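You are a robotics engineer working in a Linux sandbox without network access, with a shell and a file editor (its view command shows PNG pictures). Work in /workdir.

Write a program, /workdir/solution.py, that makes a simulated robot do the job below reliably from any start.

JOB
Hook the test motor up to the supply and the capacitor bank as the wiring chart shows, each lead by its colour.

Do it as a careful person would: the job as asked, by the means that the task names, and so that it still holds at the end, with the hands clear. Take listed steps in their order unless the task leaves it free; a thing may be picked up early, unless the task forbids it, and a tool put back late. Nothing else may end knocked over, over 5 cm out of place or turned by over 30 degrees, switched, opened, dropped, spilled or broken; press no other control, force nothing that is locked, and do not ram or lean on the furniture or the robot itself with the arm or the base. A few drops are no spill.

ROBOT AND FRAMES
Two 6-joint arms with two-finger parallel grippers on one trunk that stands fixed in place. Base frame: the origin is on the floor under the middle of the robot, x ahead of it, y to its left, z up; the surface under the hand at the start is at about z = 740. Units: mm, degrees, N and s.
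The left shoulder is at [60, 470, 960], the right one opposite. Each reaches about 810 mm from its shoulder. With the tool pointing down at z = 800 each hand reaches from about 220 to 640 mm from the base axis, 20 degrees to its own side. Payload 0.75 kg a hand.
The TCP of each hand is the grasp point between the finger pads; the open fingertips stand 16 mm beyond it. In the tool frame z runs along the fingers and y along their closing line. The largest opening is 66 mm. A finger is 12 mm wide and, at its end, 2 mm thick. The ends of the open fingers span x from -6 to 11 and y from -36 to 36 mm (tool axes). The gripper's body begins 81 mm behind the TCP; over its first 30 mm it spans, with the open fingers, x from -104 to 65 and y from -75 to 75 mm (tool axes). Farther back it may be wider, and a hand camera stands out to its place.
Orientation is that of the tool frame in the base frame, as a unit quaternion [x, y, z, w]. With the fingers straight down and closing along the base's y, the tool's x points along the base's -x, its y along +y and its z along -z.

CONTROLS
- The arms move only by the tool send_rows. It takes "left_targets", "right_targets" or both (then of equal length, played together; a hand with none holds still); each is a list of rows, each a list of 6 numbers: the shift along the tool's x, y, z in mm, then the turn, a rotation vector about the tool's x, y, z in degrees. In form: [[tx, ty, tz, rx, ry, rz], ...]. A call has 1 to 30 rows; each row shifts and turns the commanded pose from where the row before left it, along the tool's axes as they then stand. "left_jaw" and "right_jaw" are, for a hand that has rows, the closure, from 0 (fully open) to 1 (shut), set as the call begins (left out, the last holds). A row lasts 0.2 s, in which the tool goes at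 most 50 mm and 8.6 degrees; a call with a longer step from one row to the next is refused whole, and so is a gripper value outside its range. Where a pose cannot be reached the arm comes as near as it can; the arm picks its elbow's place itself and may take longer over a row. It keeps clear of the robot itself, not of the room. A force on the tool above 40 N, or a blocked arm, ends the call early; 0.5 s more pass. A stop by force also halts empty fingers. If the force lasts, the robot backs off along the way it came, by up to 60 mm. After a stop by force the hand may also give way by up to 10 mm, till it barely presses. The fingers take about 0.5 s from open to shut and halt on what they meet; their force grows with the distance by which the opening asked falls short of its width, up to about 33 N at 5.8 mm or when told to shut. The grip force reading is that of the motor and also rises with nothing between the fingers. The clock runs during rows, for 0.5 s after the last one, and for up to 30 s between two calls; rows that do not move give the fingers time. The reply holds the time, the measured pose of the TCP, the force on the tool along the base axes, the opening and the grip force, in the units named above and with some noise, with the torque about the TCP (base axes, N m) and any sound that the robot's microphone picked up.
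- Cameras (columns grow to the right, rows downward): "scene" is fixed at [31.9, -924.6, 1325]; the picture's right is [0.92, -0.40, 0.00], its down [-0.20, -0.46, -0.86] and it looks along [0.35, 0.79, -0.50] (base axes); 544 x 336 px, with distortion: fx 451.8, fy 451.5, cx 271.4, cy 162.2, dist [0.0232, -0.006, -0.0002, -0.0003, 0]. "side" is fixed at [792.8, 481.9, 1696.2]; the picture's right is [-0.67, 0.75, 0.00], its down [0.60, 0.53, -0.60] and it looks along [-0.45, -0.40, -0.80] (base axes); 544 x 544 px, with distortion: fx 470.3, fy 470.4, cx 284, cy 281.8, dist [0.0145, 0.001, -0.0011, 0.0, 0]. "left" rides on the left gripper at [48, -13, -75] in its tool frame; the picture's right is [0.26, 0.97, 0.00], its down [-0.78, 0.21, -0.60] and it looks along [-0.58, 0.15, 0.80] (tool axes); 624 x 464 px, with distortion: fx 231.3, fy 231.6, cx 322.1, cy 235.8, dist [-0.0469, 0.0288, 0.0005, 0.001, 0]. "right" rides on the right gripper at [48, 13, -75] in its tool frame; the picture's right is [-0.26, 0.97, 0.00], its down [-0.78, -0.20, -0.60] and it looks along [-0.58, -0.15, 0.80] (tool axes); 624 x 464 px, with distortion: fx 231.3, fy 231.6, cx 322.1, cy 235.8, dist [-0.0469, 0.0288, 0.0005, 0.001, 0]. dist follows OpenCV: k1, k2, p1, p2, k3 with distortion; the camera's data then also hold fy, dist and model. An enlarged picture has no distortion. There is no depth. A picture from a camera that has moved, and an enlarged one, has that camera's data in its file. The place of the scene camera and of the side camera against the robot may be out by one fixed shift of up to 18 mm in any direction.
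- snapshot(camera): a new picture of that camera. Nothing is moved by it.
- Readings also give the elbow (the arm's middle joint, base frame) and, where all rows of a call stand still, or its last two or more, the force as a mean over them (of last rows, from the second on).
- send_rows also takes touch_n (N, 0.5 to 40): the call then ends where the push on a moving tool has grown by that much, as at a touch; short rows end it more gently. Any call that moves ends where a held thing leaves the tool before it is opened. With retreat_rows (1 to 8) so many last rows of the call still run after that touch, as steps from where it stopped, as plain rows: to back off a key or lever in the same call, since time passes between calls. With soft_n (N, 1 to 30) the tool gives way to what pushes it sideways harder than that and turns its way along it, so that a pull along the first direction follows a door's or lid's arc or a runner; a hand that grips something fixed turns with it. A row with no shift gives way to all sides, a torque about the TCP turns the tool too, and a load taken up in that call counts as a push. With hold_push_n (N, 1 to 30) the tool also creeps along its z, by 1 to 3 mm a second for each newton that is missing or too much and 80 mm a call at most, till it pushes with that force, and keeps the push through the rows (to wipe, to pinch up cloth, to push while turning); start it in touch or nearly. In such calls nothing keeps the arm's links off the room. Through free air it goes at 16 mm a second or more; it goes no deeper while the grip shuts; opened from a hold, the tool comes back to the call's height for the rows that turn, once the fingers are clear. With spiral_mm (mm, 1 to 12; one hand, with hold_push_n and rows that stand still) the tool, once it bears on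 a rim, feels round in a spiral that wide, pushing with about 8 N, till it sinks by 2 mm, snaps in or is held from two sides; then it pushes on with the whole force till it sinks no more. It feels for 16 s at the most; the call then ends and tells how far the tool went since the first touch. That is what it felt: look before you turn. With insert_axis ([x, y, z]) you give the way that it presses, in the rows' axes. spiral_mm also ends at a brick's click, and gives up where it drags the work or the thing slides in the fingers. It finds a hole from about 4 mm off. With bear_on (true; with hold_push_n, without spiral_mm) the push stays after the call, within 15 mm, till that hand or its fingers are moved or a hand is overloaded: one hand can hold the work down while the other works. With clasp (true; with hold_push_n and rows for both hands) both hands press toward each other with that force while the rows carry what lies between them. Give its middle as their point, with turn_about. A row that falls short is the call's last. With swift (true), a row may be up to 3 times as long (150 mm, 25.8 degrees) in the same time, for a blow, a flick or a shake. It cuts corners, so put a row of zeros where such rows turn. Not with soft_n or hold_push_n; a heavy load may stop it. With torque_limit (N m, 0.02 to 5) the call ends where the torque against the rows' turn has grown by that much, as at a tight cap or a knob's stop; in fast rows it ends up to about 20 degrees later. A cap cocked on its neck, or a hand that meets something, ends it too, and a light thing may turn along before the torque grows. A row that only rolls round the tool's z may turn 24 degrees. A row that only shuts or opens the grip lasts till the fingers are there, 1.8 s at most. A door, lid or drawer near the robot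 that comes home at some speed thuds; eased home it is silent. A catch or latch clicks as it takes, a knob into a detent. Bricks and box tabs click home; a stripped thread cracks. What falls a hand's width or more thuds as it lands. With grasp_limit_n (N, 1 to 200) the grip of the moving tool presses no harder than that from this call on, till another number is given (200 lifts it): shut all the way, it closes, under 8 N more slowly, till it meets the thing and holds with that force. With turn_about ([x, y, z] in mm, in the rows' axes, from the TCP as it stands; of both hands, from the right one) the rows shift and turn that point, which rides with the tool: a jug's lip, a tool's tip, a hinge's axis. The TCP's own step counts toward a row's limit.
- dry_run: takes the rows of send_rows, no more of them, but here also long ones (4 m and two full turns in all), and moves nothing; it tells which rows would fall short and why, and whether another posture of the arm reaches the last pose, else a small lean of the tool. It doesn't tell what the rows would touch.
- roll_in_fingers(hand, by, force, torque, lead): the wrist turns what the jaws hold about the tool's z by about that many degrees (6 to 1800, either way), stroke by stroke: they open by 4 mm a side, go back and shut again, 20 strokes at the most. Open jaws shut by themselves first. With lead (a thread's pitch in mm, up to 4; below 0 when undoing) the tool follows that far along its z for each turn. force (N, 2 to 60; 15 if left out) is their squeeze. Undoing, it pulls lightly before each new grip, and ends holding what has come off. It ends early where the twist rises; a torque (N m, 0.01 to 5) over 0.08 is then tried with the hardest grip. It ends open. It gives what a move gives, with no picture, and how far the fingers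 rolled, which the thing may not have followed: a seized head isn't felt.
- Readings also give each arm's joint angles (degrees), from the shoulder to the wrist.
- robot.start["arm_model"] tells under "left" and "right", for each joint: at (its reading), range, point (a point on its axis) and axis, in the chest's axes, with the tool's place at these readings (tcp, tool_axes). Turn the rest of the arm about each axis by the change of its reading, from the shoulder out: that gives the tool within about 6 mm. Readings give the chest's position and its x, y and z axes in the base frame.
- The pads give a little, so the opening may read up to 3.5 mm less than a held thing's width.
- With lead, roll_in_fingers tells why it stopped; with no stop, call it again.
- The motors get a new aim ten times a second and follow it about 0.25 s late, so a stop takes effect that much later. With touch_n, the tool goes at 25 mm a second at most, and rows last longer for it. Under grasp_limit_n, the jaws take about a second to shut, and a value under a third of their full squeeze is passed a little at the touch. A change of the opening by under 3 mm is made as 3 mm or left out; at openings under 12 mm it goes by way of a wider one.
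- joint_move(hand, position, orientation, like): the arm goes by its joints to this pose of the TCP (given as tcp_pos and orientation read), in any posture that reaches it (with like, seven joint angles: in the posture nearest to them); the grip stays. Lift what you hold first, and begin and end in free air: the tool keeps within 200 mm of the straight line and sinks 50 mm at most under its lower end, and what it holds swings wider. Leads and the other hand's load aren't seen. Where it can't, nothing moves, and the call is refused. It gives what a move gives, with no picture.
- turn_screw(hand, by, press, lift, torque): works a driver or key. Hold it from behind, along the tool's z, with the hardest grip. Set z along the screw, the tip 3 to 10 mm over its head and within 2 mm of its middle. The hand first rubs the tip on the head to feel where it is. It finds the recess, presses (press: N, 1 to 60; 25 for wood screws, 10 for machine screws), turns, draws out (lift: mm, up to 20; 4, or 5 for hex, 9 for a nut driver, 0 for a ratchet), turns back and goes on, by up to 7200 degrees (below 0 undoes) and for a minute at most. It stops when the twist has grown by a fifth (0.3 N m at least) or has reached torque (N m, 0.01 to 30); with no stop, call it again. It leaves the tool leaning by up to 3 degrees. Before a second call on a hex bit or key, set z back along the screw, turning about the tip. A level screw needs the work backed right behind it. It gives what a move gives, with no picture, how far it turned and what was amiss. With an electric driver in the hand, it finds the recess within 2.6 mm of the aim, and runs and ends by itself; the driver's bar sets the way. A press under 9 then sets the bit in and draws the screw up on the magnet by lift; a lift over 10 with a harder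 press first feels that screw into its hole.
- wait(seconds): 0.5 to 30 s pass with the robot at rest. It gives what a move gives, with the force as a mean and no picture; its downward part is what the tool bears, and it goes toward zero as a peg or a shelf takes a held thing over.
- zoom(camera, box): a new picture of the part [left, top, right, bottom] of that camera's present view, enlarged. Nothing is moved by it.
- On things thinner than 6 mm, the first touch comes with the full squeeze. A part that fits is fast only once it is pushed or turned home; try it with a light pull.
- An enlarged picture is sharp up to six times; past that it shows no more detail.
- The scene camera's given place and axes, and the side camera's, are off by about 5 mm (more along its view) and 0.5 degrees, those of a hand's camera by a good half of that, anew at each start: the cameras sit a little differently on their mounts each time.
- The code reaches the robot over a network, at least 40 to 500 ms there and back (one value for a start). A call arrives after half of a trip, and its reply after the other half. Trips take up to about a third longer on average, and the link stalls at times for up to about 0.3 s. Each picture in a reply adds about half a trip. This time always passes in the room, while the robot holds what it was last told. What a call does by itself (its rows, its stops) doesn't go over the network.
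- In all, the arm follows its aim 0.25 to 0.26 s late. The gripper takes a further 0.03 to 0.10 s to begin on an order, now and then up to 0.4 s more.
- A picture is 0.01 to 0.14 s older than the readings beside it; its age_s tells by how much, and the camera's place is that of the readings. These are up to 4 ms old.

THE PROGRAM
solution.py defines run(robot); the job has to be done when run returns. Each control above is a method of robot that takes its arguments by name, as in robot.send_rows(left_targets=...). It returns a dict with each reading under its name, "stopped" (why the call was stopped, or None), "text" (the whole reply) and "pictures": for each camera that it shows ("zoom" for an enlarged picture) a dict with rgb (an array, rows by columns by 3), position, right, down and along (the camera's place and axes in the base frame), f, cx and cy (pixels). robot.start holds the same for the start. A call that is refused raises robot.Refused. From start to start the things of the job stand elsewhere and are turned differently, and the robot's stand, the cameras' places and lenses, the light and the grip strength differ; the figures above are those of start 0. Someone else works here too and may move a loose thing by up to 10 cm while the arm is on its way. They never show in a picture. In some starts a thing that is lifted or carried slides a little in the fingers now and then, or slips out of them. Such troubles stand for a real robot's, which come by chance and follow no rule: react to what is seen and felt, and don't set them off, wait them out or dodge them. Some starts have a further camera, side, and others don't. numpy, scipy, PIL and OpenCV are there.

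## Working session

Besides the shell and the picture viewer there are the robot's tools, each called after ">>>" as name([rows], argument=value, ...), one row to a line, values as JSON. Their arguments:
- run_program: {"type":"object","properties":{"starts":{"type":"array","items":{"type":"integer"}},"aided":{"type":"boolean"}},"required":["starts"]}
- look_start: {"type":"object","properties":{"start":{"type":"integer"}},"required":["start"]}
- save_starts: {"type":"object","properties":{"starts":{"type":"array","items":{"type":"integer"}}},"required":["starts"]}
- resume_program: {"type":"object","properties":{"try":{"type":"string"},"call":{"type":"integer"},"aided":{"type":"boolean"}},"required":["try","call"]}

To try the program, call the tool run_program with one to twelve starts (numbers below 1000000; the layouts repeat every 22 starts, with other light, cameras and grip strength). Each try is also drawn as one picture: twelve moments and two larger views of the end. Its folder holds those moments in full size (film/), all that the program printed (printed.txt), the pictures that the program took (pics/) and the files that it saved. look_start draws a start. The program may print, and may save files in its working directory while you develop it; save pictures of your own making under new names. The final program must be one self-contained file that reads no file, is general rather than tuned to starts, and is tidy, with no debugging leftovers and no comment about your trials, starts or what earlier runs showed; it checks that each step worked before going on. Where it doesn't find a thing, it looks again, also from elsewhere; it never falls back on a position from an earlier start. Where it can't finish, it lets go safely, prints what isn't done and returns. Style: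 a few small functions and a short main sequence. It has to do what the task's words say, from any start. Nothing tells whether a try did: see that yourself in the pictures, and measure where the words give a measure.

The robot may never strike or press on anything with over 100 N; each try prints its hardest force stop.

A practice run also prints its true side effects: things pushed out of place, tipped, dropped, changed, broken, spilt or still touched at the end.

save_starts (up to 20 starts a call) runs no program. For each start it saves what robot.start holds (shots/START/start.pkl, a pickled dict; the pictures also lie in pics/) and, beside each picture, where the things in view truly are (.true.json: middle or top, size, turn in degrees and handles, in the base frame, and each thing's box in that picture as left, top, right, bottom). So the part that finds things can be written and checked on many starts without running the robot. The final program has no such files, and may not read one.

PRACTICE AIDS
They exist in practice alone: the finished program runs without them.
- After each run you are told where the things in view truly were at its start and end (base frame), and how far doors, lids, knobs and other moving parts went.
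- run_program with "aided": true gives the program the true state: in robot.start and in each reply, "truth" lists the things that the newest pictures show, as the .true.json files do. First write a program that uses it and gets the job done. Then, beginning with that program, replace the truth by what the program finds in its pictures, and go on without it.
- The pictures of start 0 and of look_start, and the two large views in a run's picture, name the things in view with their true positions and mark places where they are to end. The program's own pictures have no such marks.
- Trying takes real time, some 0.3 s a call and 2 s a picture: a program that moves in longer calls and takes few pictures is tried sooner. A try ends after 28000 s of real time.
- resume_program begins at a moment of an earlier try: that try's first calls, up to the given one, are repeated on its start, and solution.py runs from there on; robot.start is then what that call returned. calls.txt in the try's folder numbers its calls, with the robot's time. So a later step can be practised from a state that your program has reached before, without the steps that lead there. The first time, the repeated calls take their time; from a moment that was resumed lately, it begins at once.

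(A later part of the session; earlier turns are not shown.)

>>> run_program(starts=[203,200,201,205,208,210,212,214,215,216,218,225])

```text
start 203: the program ran to its end; ended at 1563 s after 716 calls; force stops 0; side effects: none; picture: runs/032_start203/film.png
truly, at the start (base frame, mm): red test lead middle [510.0, 320.0, 743.0]; red test plug middle [638.0, 281.0, 746.0], turned -117.0 degrees; red test plug middle [618.0, 241.0, 746.0], turned -117.0 degrees; blue test lead middle [395.0, 437.0, 743.0]; blue test plug middle [529.0, 433.0, 746.0], turned -101.0 degrees; blue test plug middle [520.0, 389.0, 746.0], turned -101.0 degrees; green test lead middle [406.0, 213.0, 743.0]; green test plug middle [522.0, 273.0, 746.0], turned -65.0 degrees; green test plug middle [541.0, 233.0, 746.0], turned -65.0 degrees; white test lead middle [495.0, -182.0, 769.0]; white test plug middle [611.0, -225.0, 746.0], turned -116.0 degrees; white test plug middle [591.0, -265.0, 746.0], turned -116.0 degrees; black test lead middle [440.0, -512.0, 743.0]; black test plug middle [574.0, -500.0, 746.0], turned -95.0 degrees; black test plug middle [570.0, -545.0, 746.0], turned -95.0 degrees; yellow test lead middle [428.0, -394.0, 743.0]
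truly, at the end (base frame, mm): red test lead middle [516.0, 45.0, 817.0]; red test plug middle [451.0, 115.0, 803.0], turned 89.0 degrees; red test plug middle [451.0, -8.0, 795.0], turned 1.0 degrees; blue test lead middle [524.0, 16.0, 829.0]; blue test plug middle [451.0, 73.0, 803.0], turned 110.0 degrees; blue test plug middle [451.0, -50.0, 795.0], turned -10.0 degrees; green test lead middle [478.0, 12.0, 840.0]; green test plug middle [411.0, 73.0, 803.0], turned 90.0 degrees; green test plug middle [411.0, -50.0, 795.0], turned -1.0 degrees; white test lead middle [484.0, 40.0, 833.0]; white test plug middle [411.0, 115.0, 803.0], turned 93.0 degrees; white test plug middle [411.0, -8.0, 796.0], turned -87.0 degrees; black test lead middle [515.0, -117.0, 897.0]; black test plug middle [451.0, -173.0, 803.0], turned 90.0 degrees; black test plug middle [451.0, -92.0, 795.0], turned 148.0 degrees; yellow test lead middle [487.0, -120.0, 874.0]
Setback with the black lead: the plug is not where it was.

start 200: the program ran to its end; ended at 1544 s after 699 calls; force stops 0; side effects: none; picture: runs/032_start200/film.png
truly, at the start (base frame, mm): red test lead middle [476.0, 505.0, 743.0]; red test plug middle [598.0, 475.0, 746.0], turned -113.0 degrees; red test plug middle [581.0, 434.0, 746.0], turned -113.0 degrees; blue test lead middle [274.0, 463.0, 743.0]; blue test plug middle [369.0, 557.0, 746.0], turned -55.0 degrees; blue test plug middle [395.0, 520.0, 746.0], turned -55.0 degrees; green test lead middle [476.0, 280.0, 743.0]; green test plug middle [594.0, 259.0, 746.0], turned -88.0 degrees; green test plug middle [595.0, 214.0, 746.0], turned -88.0 degrees; white test lead middle [271.0, -308.0, 744.0]; white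 test plug middle [366.0, -226.0, 746.0], turned -69.0 degrees; white test plug middle [407.0, -266.0, 746.0], turned -63.0 degrees; black test lead middle [312.0, -368.0, 743.0]; black test plug middle [440.0, -409.0, 746.0], turned -116.0 degrees; black test plug middle [418.0, -449.0, 746.0], turned -116.0 degrees; yellow test lead middle [449.0, -298.0, 743.0]
truly, at the end (base frame, mm): red test lead middle [462.0, 151.0, 806.0]; red test plug middle [401.0, 215.0, 803.0], turned 89.0 degrees; red test plug middle [401.0, 92.0, 795.0], turned 20.0 degrees; blue test lead middle [459.0, 104.0, 903.0]; blue test plug middle [401.0, 50.0, 795.0], turned 12.0 degrees; blue test plug middle [401.0, 173.0, 803.0], turned 89.0 degrees; green test lead middle [434.0, 109.0, 878.0]; green test plug middle [361.0, 50.0, 795.0], turned 110.0 degrees; green test plug middle [361.0, 173.0, 803.0], turned 90.0 degrees; white test lead middle [430.0, 137.0, 881.0]; white test plug middle [361.0, 92.0, 795.0], turned 111.0 degrees; white test plug middle [361.0, 215.0, 803.0], turned 180.0 degrees; black test lead middle [473.0, -24.0, 833.0]; black test plug middle [401.0, 8.0, 795.0], turned -169.0 degrees; black test plug middle [401.0, -73.0, 803.0], turned 90.0 degrees; yellow test lead middle [418.0, -16.0, 902.0]
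Setback with the green lead: the hanging plug is not in sight.

start 201: the program ran to its end; ended at 2137 s after 965 calls; force stops 0; side effects: none; picture: runs/032_start201/film.png
truly, at the start (base frame, mm): red test lead middle [474.0, 316.0, 743.0]; red test plug middle [601.0, 275.0, 746.0], turned -118.0 degrees; red test plug middle [580.0, 235.0, 746.0], turned -118.0 degrees; blue test lead middle [387.0, 450.0, 743.0]; blue test plug middle [514.0, 407.0, 746.0], turned -118.0 degrees; blue test plug middle [492.0, 368.0, 746.0], turned -118.0 degrees; green test lead middle [428.0, 153.0, 743.0]; green test plug middle [550.0, 151.0, 746.0], turned -83.0 degrees; green test plug middle [556.0, 106.0, 746.0], turned -83.0 degrees; white test lead middle [435.0, -362.0, 743.0]; white test plug middle [494.0, -256.0, 746.0], turned -92.0 degrees; white test plug middle [493.0, -301.0, 746.0], turned -92.0 degrees; black test lead middle [535.0, -482.0, 743.0]; black test plug middle [637.0, -416.0, 746.0], turned -115.0 degrees; black test plug middle [618.0, -457.0, 746.0], turned -115.0 degrees; yellow test lead middle [389.0, -496.0, 743.0]
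truly, at the end (base frame, mm): red test lead middle [475.0, -4.0, 833.0]; red test plug middle [401.0, 65.0, 803.0], turned 80.0 degrees; red test plug middle [401.0, -58.0, 795.0], turned -11.0 degrees; blue test lead middle [477.0, -53.0, 859.0]; blue test plug middle [401.0, -100.0, 795.0], turned -10.0 degrees; blue test plug middle [401.0, 23.0, 803.0], turned 89.0 degrees; green test lead middle [437.0, -15.0, 850.0]; green test plug middle [361.0, -100.0, 795.0], turned 171.0 degrees; green test plug middle [361.0, 23.0, 803.0], turned 91.0 degrees; white test lead middle [428.0, -15.0, 874.0]; white test plug middle [361.0, 65.0, 803.0], turned 69.0 degrees; white test plug middle [361.0, -58.0, 795.0], turned 71.0 degrees; black test lead middle [470.0, -161.0, 879.0]; black test plug middle [401.0, -142.0, 795.0], turned 29.0 degrees; black test plug middle [401.0, -223.0, 803.0], turned 90.0 degrees; yellow test lead middle [426.0, -211.0, 866.0]
Setback with the green lead: the plug does not go in.
Setback with the green lead: the plug does not sit well between the fingers.

start 205: the program ran to its end; ended at 1877 s after 752 calls; force stops 0; side effects: none; picture: runs/032_start205/film.png
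truly, at the start (base frame, mm): red test lead middle [548.0, 333.0, 743.0]; red test plug middle [654.0, 352.0, 746.0], turned -58.0 degrees; red test plug middle [678.0, 314.0, 746.0], turned -58.0 degrees; blue test lead middle [425.0, 493.0, 743.0]; blue test plug middle [558.0, 482.0, 746.0], turned -104.0 degrees; blue test plug middle [547.0, 439.0, 746.0], turned -104.0 degrees; green test lead middle [358.0, 273.0, 743.0]; green test plug middle [482.0, 323.0, 746.0], turned -78.0 degrees; green test plug middle [492.0, 279.0, 746.0], turned -78.0 degrees; white test lead middle [423.0, -336.0, 745.0]; white test plug middle [520.0, -251.0, 746.0], turned -66.0 degrees; white test plug middle [555.0, -292.0, 747.0], turned -60.0 degrees; black test lead middle [566.0, -371.0, 743.0]; black test plug middle [694.0, -409.0, 746.0], turned -117.0 degrees; black test plug middle [675.0, -450.0, 746.0], turned -116.0 degrees; yellow test lead middle [420.0, -338.0, 745.0]
truly, at the end (base frame, mm): red test lead middle [521.0, 93.0, 869.0]; red test plug middle [451.0, 165.0, 803.0], turned 89.0 degrees; red test plug middle [451.0, 42.0, 795.0], turned 100.0 degrees; blue test lead middle [518.0, 60.0, 833.0]; blue test plug middle [451.0, 123.0, 803.0], turned 90.0 degrees; blue test plug middle [451.0, 0.0, 795.0], turned 0.0 degrees; green test lead middle [473.0, 61.0, 857.0]; green test plug middle [411.0, 123.0, 803.0], turned 90.0 degrees; green test plug middle [411.0, 0.0, 795.0], turned -1.0 degrees; white test lead middle [475.0, 112.0, 846.0]; white test plug middle [411.0, 42.0, 795.0], turned 100.0 degrees; white test plug middle [411.0, 165.0, 803.0], turned -180.0 degrees; black test lead middle [519.0, -78.0, 815.0]; black test plug middle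 [451.0, -42.0, 795.0], turned 170.0 degrees; black test plug middle [451.0, -123.0, 803.0], turned 89.0 degrees; yellow test lead middle [483.0, -77.0, 835.0]
Setback with the white lead: the hanging plug is not in sight.
Setback with the white lead: the fingers did not close on the hanging plug.
Setback with the white lead: the hanging plug is not in sight.
Setback with the white lead: the hanging plug is not in sight.

start 208: the program ran to its end; ended at 1918 s after 878 calls; force stops 0; side effects: none; picture: runs/032_start208/film.png
truly, at the start (base frame, mm): red test lead middle [501.0, 349.0, 743.0]; red test plug middle [626.0, 301.0, 746.0], turned -120.0 degrees; red test plug middle [603.0, 263.0, 746.0], turned -120.0 degrees; blue test lead middle [433.0, 568.0, 743.0]; blue test plug middle [559.0, 524.0, 746.0], turned -119.0 degrees; blue test plug middle [537.0, 485.0, 746.0], turned -119.0 degrees; green test lead middle [396.0, 263.0, 743.0]; green test plug middle [517.0, 254.0, 746.0], turned -86.0 degrees; green test plug middle [520.0, 209.0, 746.0], turned -86.0 degrees; white test lead middle [368.0, -256.0, 743.0]; white test plug middle [505.0, -255.0, 746.0], turned -112.0 degrees; white test plug middle [488.0, -297.0, 746.0], turned -112.0 degrees; black test lead middle [391.0, -564.0, 743.0]; black test plug middle [504.0, -491.0, 746.0], turned -67.0 degrees; black test plug middle [522.0, -532.0, 746.0], turned -67.0 degrees; yellow test lead middle [487.0, -412.0, 743.0]
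truly, at the end (base frame, mm): red test lead middle [469.0, 93.0, 826.0]; red test plug middle [401.0, 165.0, 803.0], turned 90.0 degrees; red test plug middle [401.0, 42.0, 795.0], turned 0.0 degrees; blue test lead middle [472.0, 34.0, 867.0]; blue test plug middle [401.0, 0.0, 795.0], turned -10.0 degrees; blue test plug middle [401.0, 123.0, 803.0], turned 50.0 degrees; green test lead middle [432.0, 70.0, 869.0]; green test plug middle [361.0, 123.0, 803.0], turned 120.0 degrees; green test plug middle [361.0, 0.0, 795.0], turned 90.0 degrees; white test lead middle [423.0, 107.0, 865.0]; white test plug middle [361.0, 42.0, 795.0], turned -84.0 degrees; white test plug middle [361.0, 165.0, 803.0], turned 0.0 degrees; black test lead middle [478.0, -61.0, 859.0]; black test plug middle [401.0, -123.0, 803.0], turned 90.0 degrees; black test plug middle [401.0, -42.0, 795.0], turned 168.0 degrees; yellow test lead middle [439.0, -88.0, 855.0]
Setback with the yellow lead: no plug is in sight and within reach.

start 210: the program ran to its end; ended at 1572 s after 666 calls; force stops 0; side effects: none; picture: runs/032_start210/film.png
truly, at the start (base frame, mm): red test lead middle [371.0, 449.0, 745.0]; red test plug middle [503.0, 435.0, 747.0], turned -105.0 degrees; red test plug middle [493.0, 392.0, 746.0], turned -107.0 degrees; blue test lead middle [400.0, 485.0, 744.0]; blue test plug middle [494.0, 580.0, 746.0], turned -53.0 degrees; blue test plug middle [520.0, 544.0, 746.0], turned -55.0 degrees; green test lead middle [491.0, 328.0, 743.0]; green test plug middle [616.0, 374.0, 746.0], turned -80.0 degrees; green test plug middle [625.0, 330.0, 746.0], turned -80.0 degrees; white test lead middle [393.0, -227.0, 743.0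]; white test plug middle [525.0, -188.0, 746.0], turned -81.0 degrees; white test plug middle [522.0, -231.0, 746.0], turned -84.0 degrees; black test lead middle [305.0, -522.0, 743.0]; black test plug middle [416.0, -448.0, 746.0], turned -66.0 degrees; black test plug middle [435.0, -489.0, 746.0], turned -66.0 degrees; yellow test lead middle [430.0, -282.0, 744.0]
truly, at the end (base frame, mm): red test lead middle [517.0, 154.0, 818.0]; red test plug middle [451.0, 215.0, 803.0], turned 89.0 degrees; red test plug middle [451.0, 92.0, 795.0], turned 50.0 degrees; blue test lead middle [502.0, 103.0, 909.0]; blue test plug middle [451.0, 173.0, 803.0], turned 2.0 degrees; blue test plug middle [451.0, 50.0, 795.0], turned 111.0 degrees; green test lead middle [483.0, 109.0, 840.0]; green test plug middle [411.0, 173.0, 803.0], turned 99.0 degrees; green test plug middle [411.0, 50.0, 795.0], turned 11.0 degrees; white test lead middle [447.0, 189.0, 843.0]; white test plug middle [411.0, 215.0, 803.0], turned -180.0 degrees; white test plug middle [411.0, 92.0, 795.0], turned 120.0 degrees; black test lead middle [524.0, -13.0, 874.0]; black test plug middle [451.0, -73.0, 803.0], turned 90.0 degrees; black test plug middle [451.0, 8.0, 795.0], turned -169.0 degrees; yellow test lead middle [469.0, -7.0, 897.0]
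Setback with the red lead: the plug does not sit well between the fingers.

start 212: the program ran to its end; ended at 1564 s after 726 calls; force stops 0; side effects: none; picture: runs/032_start212/film.png
truly, at the start (base frame, mm): red test lead middle [594.0, 403.0, 744.0]; red test plug middle [727.0, 401.0, 746.0], turned -100.0 degrees; red test plug middle [720.0, 356.0, 746.0], turned -100.0 degrees; blue test lead middle [547.0, 487.0, 743.0]; blue test plug middle [673.0, 442.0, 746.0], turned -119.0 degrees; blue test plug middle [651.0, 403.0, 746.0], turned -119.0 degrees; green test lead middle [474.0, 286.0, 743.0]; green test plug middle [608.0, 281.0, 746.0], turned -102.0 degrees; green test plug middle [599.0, 237.0, 746.0], turned -102.0 degrees; white test lead middle [393.0, -382.0, 743.0]; white test plug middle [481.0, -281.0, 746.0], turned -51.0 degrees; white test plug middle [509.0, -316.0, 746.0], turned -51.0 degrees; black test lead middle [353.0, -477.0, 743.0]; black test plug middle [479.0, -432.0, 746.0], turned -80.0 degrees; black test plug middle [487.0, -477.0, 746.0], turned -80.0 degrees; yellow test lead middle [594.0, -310.0, 743.0]
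truly, at the end (base frame, mm): red test lead middle [566.0, 98.0, 819.0]; red test plug middle [501.0, 165.0, 803.0], turned 90.0 degrees; red test plug middle [501.0, 42.0, 795.0], turned 22.0 degrees; blue test lead middle [577.0, 49.0, 860.0]; blue test plug middle [501.0, 0.0, 795.0], turned -1.0 degrees; blue test plug middle [501.0, 123.0, 803.0], turned 89.0 degrees; green test lead middle [525.0, 60.0, 867.0]; green test plug middle [461.0, 123.0, 803.0], turned 89.0 degrees; green test plug middle [461.0, 0.0, 795.0], turned 0.0 degrees; white test lead middle [539.0, 116.0, 862.0]; white test plug middle [461.0, 42.0, 795.0], turned 110.0 degrees; white test plug middle [461.0, 165.0, 803.0], turned -180.0 degrees; black test lead middle [576.0, -84.0, 833.0]; black test plug middle [501.0, -42.0, 795.0], turned 160.0 degrees; black test plug middle [501.0, -123.0, 803.0], turned 90.0 degrees; yellow test lead middle [527.0, -66.0, 890.0]
Setback with the black lead: the plug does not sit well between the fingers.

start 214: the program ran to its end; ended at 1732 s after 650 calls; force stops 0; side effects: none; picture: runs/032_start214/film.png
truly, at the start (base frame, mm): red test lead middle [471.0, 343.0, 747.0]; red test plug middle [592.0, 288.0, 746.0], turned -126.0 degrees; red test plug middle [566.0, 252.0, 746.0], turned -126.0 degrees; blue test lead middle [422.0, 383.0, 743.0]; blue test plug middle [556.0, 386.0, 746.0], turned -98.0 degrees; blue test plug middle [549.0, 342.0, 746.0], turned -98.0 degrees; green test lead middle [376.0, 325.0, 743.0]; green test plug middle [508.0, 303.0, 746.0], turned -109.0 degrees; green test plug middle [493.0, 261.0, 746.0], turned -109.0 degrees; white test lead middle [368.0, -385.0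, 744.0]; white test plug middle [470.0, -295.0, 746.0], turned -55.0 degrees; white test plug middle [490.0, -336.0, 746.0], turned -60.0 degrees; black test lead middle [460.0, -494.0, 743.0]; black test plug middle [595.0, -490.0, 746.0], turned -119.0 degrees; black test plug middle [573.0, -529.0, 746.0], turned -119.0 degrees; yellow test lead middle [352.0, -458.0, 744.0]
truly, at the end (base frame, mm): red test lead middle [461.0, 44.0, 820.0]; red test plug middle [401.0, 115.0, 803.0], turned 79.0 degrees; red test plug middle [401.0, -8.0, 795.0], turned -10.0 degrees; blue test lead middle [467.0, 10.0, 825.0]; blue test plug middle [401.0, 73.0, 803.0], turned 90.0 degrees; blue test plug middle [401.0, -50.0, 795.0], turned -20.0 degrees; green test lead middle [436.0, 32.0, 857.0]; green test plug middle [361.0, -50.0, 795.0], turned -19.0 degrees; green test plug middle [361.0, 73.0, 803.0], turned 91.0 degrees; white test lead middle [437.0, 52.0, 869.0]; white test plug middle [361.0, 115.0, 803.0], turned -99.0 degrees; white test plug middle [361.0, -8.0, 795.0], turned 24.0 degrees; black test lead middle [478.0, -107.0, 864.0]; black test plug middle [401.0, -173.0, 803.0], turned 89.0 degrees; black test plug middle [401.0, -92.0, 795.0], turned 70.0 degrees; yellow test lead middle [437.0, -145.0, 860.0]

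start 215: the program ran to its end; ended at 1822 s after 803 calls; force stops 2, the hardest at 50 N; side effects: none; picture: runs/032_start215/film.png
truly, at the start (base frame, mm): red test lead middle [607.0, 376.0, 743.0]; red test plug middle [737.0, 372.0, 746.0], turned -95.0 degrees; red test plug middle [733.0, 328.0, 746.0], turned -95.0 degrees; blue test lead middle [540.0, 444.0, 743.0]; blue test plug middle [646.0, 519.0, 746.0], turned -57.0 degrees; blue test plug middle [671.0, 481.0, 746.0], turned -57.0 degrees; green test lead middle [379.0, 341.0, 743.0]; green test plug middle [508.0, 377.0, 746.0], turned -84.0 degrees; green test plug middle [513.0, 332.0, 746.0], turned -84.0 degrees; white test lead middle [355.0, -201.0, 744.0]; white test plug middle [489.0, -197.0, 746.0], turned -98.0 degrees; white test plug middle [483.0, -242.0, 747.0], turned -98.0 degrees; black test lead middle [584.0, -386.0, 743.0]; black test plug middle [708.0, -331.0, 746.0], turned -97.0 degrees; black test plug middle [703.0, -376.0, 746.0], turned -97.0 degrees; yellow test lead middle [469.0, -284.0, 743.0]
truly, at the end (base frame, mm): red test lead middle [561.0, 152.0, 812.0]; red test plug middle [501.0, 215.0, 803.0], turned 90.0 degrees; red test plug middle [501.0, 92.0, 795.0], turned 20.0 degrees; blue test lead middle [577.0, 98.0, 861.0]; blue test plug middle [501.0, 50.0, 795.0], turned 30.0 degrees; blue test plug middle [501.0, 173.0, 803.0], turned 76.0 degrees; green test lead middle [536.0, 101.0, 872.0]; green test plug middle [461.0, 50.0, 798.0], turned 25.0 degrees; green test plug middle [461.0, 173.0, 803.0], turned 90.0 degrees; white test lead middle [536.0, 162.0, 860.0]; white test plug middle [461.0, 215.0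, 803.0], turned -180.0 degrees; white test plug middle [461.0, 92.0, 795.0], turned 50.0 degrees; black test lead middle [475.0, 37.0, 834.0]; black test plug middle [501.0, 8.0, 795.0], turned 86.0 degrees; black test plug middle [501.0, -73.0, 803.0], turned 127.0 degrees; yellow test lead middle [523.0, -17.0, 824.0]
Setback with the blue lead: the plug does not go in.

start 216: the program ran to its end; ended at 1648 s after 784 calls; force stops 0; side effects: none; picture: runs/032_start216/film.png
truly, at the start (base frame, mm): red test lead middle [308.0, 366.0, 745.0]; red test plug middle [438.0, 348.0, 747.0], turned -109.0 degrees; red test plug middle [428.0, 304.0, 746.0], turned -106.0 degrees; blue test lead middle [350.0, 400.0, 744.0]; blue test plug middle [452.0, 486.0, 746.0], turned -60.0 degrees; blue test plug middle [475.0, 448.0, 746.0], turned -59.0 degrees; green test lead middle [460.0, 213.0, 743.0]; green test plug middle [574.0, 261.0, 746.0], turned -61.0 degrees; green test plug middle [596.0, 222.0, 746.0], turned -61.0 degrees; white test lead middle [443.0, -286.0, 744.0]; white test plug middle [524.0, -190.0, 746.0], turned -91.0 degrees; white test plug middle [523.0, -235.0, 746.0], turned -91.0 degrees; black test lead middle [395.0, -567.0, 743.0]; black test plug middle [522.0, -526.0, 746.0], turned -82.0 degrees; black test plug middle [529.0, -571.0, 746.0], turned -82.0 degrees; yellow test lead middle [380.0, -363.0, 743.0]
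truly, at the end (base frame, mm): red test lead middle [475.0, 39.0, 850.0]; red test plug middle [401.0, 115.0, 803.0], turned -101.0 degrees; red test plug middle [401.0, -8.0, 795.0], turned 170.0 degrees; blue test lead middle [467.0, 10.0, 829.0]; blue test plug middle [401.0, 73.0, 803.0], turned 90.0 degrees; blue test plug middle [401.0, -50.0, 795.0], turned -19.0 degrees; green test lead middle [440.0, 21.0, 859.0]; green test plug middle [361.0, -50.0, 795.0], turned 59.0 degrees; green test plug middle [361.0, 73.0, 803.0], turned -179.0 degrees; white test lead middle [431.0, 59.0, 844.0]; white test plug middle [361.0, 115.0, 803.0], turned 70.0 degrees; white test plug middle [361.0, -8.0, 795.0], turned 70.0 degrees; black test lead middle [470.0, -97.0, 869.0]; black test plug middle [401.0, -173.0, 803.0], turned 89.0 degrees; black test plug middle [401.0, -92.0, 795.0], turned 160.0 degrees; yellow test lead middle [398.0, -109.0, 913.0]
Setback with the blue lead: stopped in row 7 (left hand): the held thing left the tool; the commanded pose is now the measured one.
Setback with the green lead: stopped in row 18 (left hand): the held thing left the tool; the commanded pose is now the measured one.

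start 218: the program ran to its end; ended at 1493 s after 683 calls; force stops 0; side effects: none; picture: runs/032_start218/film.png
truly, at the start (base frame, mm): red test lead middle [555.0, 345.0, 743.0]; red test plug middle [688.0, 335.0, 746.0], turned -104.0 degrees; red test plug middle [677.0, 292.0, 746.0], turned -104.0 degrees; blue test lead middle [457.0, 471.0, 743.0]; blue test plug middle [584.0, 515.0, 746.0], turned -81.0 degrees; blue test plug middle [591.0, 471.0, 746.0], turned -81.0 degrees; green test lead middle [505.0, 267.0, 743.0]; green test plug middle [631.0, 220.0, 746.0], turned -120.0 degrees; green test plug middle [608.0, 181.0, 746.0], turned -120.0 degrees; white test lead middle [476.0, -266.0, 743.0]; white test plug middle [593.0, -200.0, 746.0], turned -70.0 degrees; white test plug middle [608.0, -242.0, 746.0], turned -70.0 degrees; black test lead middle [467.0, -427.0, 743.0]; black test plug middle [596.0, -463.0, 746.0], turned -116.0 degrees; black test plug middle [576.0, -504.0, 746.0], turned -117.0 degrees; yellow test lead middle [392.0, -337.0, 744.0]
truly, at the end (base frame, mm): red test lead middle [514.0, 96.0, 816.0]; red test plug middle [451.0, 165.0, 803.0], turned 83.0 degrees; red test plug middle [451.0, 42.0, 795.0], turned 10.0 degrees; blue test lead middle [522.0, 38.0, 866.0]; blue test plug middle [451.0, 0.0, 795.0], turned -10.0 degrees; blue test plug middle [451.0, 123.0, 803.0], turned 90.0 degrees; green test lead middle [465.0, 76.0, 865.0]; green test plug middle [411.0, 123.0, 803.0], turned 99.0 degrees; green test plug middle [411.0, 0.0, 795.0], turned -2.0 degrees; white test lead middle [477.0, 126.0, 860.0]; white test plug middle [411.0, 165.0, 803.0], turned -180.0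 degrees; white test plug middle [411.0, 42.0, 795.0], turned 101.0 degrees; black test lead middle [520.0, -51.0, 873.0]; black test plug middle [451.0, -123.0, 803.0], turned 90.0 degrees; black test plug middle [451.0, -42.0, 795.0], turned 170.0 degrees; yellow test lead middle [482.0, -94.0, 861.0]

start 225: the program ran to its end; ended at 1685 s after 768 calls; force stops 0; side effects: none; picture: runs/032_start225/film.png
truly, at the start (base frame, mm): red test lead middle [510.0, 320.0, 743.0]; red test plug middle [638.0, 282.0, 746.0], turned -117.0 degrees; red test plug middle [618.0, 241.0, 746.0], turned -117.0 degrees; blue test lead middle [395.0, 437.0, 743.0]; blue test plug middle [528.0, 433.0, 746.0], turned -101.0 degrees; blue test plug middle [520.0, 389.0, 746.0], turned -101.0 degrees; green test lead middle [406.0, 213.0, 743.0]; green test plug middle [522.0, 274.0, 746.0], turned -65.0 degrees; green test plug middle [540.0, 233.0, 746.0], turned -65.0 degrees; white test lead middle [495.0, -182.0, 769.0]; white test plug middle [611.0, -224.0, 746.0], turned -116.0 degrees; white test plug middle [591.0, -265.0, 746.0], turned -116.0 degrees; black test lead middle [441.0, -512.0, 743.0]; black test plug middle [574.0, -500.0, 746.0], turned -95.0 degrees; black test plug middle [570.0, -544.0, 746.0], turned -95.0 degrees; yellow test lead middle [429.0, -394.0, 743.0]
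truly, at the end (base frame, mm): red test lead middle [514.0, 47.0, 811.0]; red test plug middle [451.0, 115.0, 803.0], turned 90.0 degrees; red test plug middle [451.0, -8.0, 795.0], turned 0.0 degrees; blue test lead middle [520.0, 20.0, 822.0]; blue test plug middle [451.0, 73.0, 803.0], turned 107.0 degrees; blue test plug middle [451.0, -50.0, 796.0], turned -11.0 degrees; green test lead middle [481.0, 7.0, 845.0]; green test plug middle [411.0, 73.0, 803.0], turned 90.0 degrees; green test plug middle [411.0, -50.0, 795.0], turned -1.0 degrees; white test lead middle [482.0, 52.0, 813.0]; white test plug middle [411.0, 115.0, 803.0], turned 90.0 degrees; white test plug middle [411.0, -8.0, 796.0], turned -88.0 degrees; black test lead middle [513.0, -124.0, 808.0]; black test plug middle [451.0, -92.0, 795.0], turned 150.0 degrees; black test plug middle [451.0, -173.0, 803.0], turned 116.0 degrees; yellow test lead middle [485.0, -134.0, 832.0]
Setback with the blue lead: the plug does not go in.
Setback with the blue lead: the hanging plug is not in sight.
```

```bash
cd /workdir && ls runs | tail -14 && ls runs/032_start215 runs/032_start215/film && ls runs/032_start215/pics | tail -20 && cat runs/032_start215/printed.txt && cat mont.py && cmp solution.py final_032.py && wc solution.py
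```

```text
031_start195
031_start197
032_start200
032_start201
032_start203
032_start205
032_start208
032_start210
032_start212
032_start214
032_start215
032_start216
032_start218
032_start225
runs/032_start215:
calls.txt
film
film.png
pics
printed.txt
solution.py

runs/032_start215/film:
00_0s.png
01_59s.png
02_104s.png
03_171s.png
04_276s.png
05_431s.png
06_593s.png
07_824s.png
08_1033s.png
09_1275s.png
10_1496s.png
11_1822s.png
833_zoom.json
833_zoom.png
834_right.json
834_right.png
836_zoom.json
836_zoom.png
837_right.json
837_right.png
854_zoom.json
854_zoom.png
856_zoom.json
856_zoom.png
858_zoom.json
858_zoom.png
861_zoom.json
861_zoom.png
864_zoom.json
864_zoom.png
866_zoom.json
866_zoom.png
Setback with the blue lead: the plug does not go in.
import cv2, numpy as np, sys
def mont(ims, cols, scale=1.0, labels=None):
    ims=[cv2.resize(i,None,fx=scale,fy=scale,interpolation=cv2.INTER_AREA if scale<1 else cv2.INTER_CUBIC) if scale!=1 else i.copy() for i in ims]
    h=max(i.shape[0] for i in ims); w=max(i.shape[1] for i in ims)
    rows=(len(ims)+cols-1)//cols
    o=np.zeros((rows*h,cols*w,3),np.uint8)
    for k,i in enumerate(ims):
        if i.ndim==2: i=cv2.cvtColor(i,cv2.COLOR_GRAY2BGR)
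        if labels: cv2.putText(i,str(labels[k]),(3,16),0,0.55,(0,255,255),2)
        o[k//cols*h:k//cols*h+i.shape[0],k%cols*w:k%cols*w+i.shape[1]]=i
    return o
 1722 11258 85595 solution.py
```

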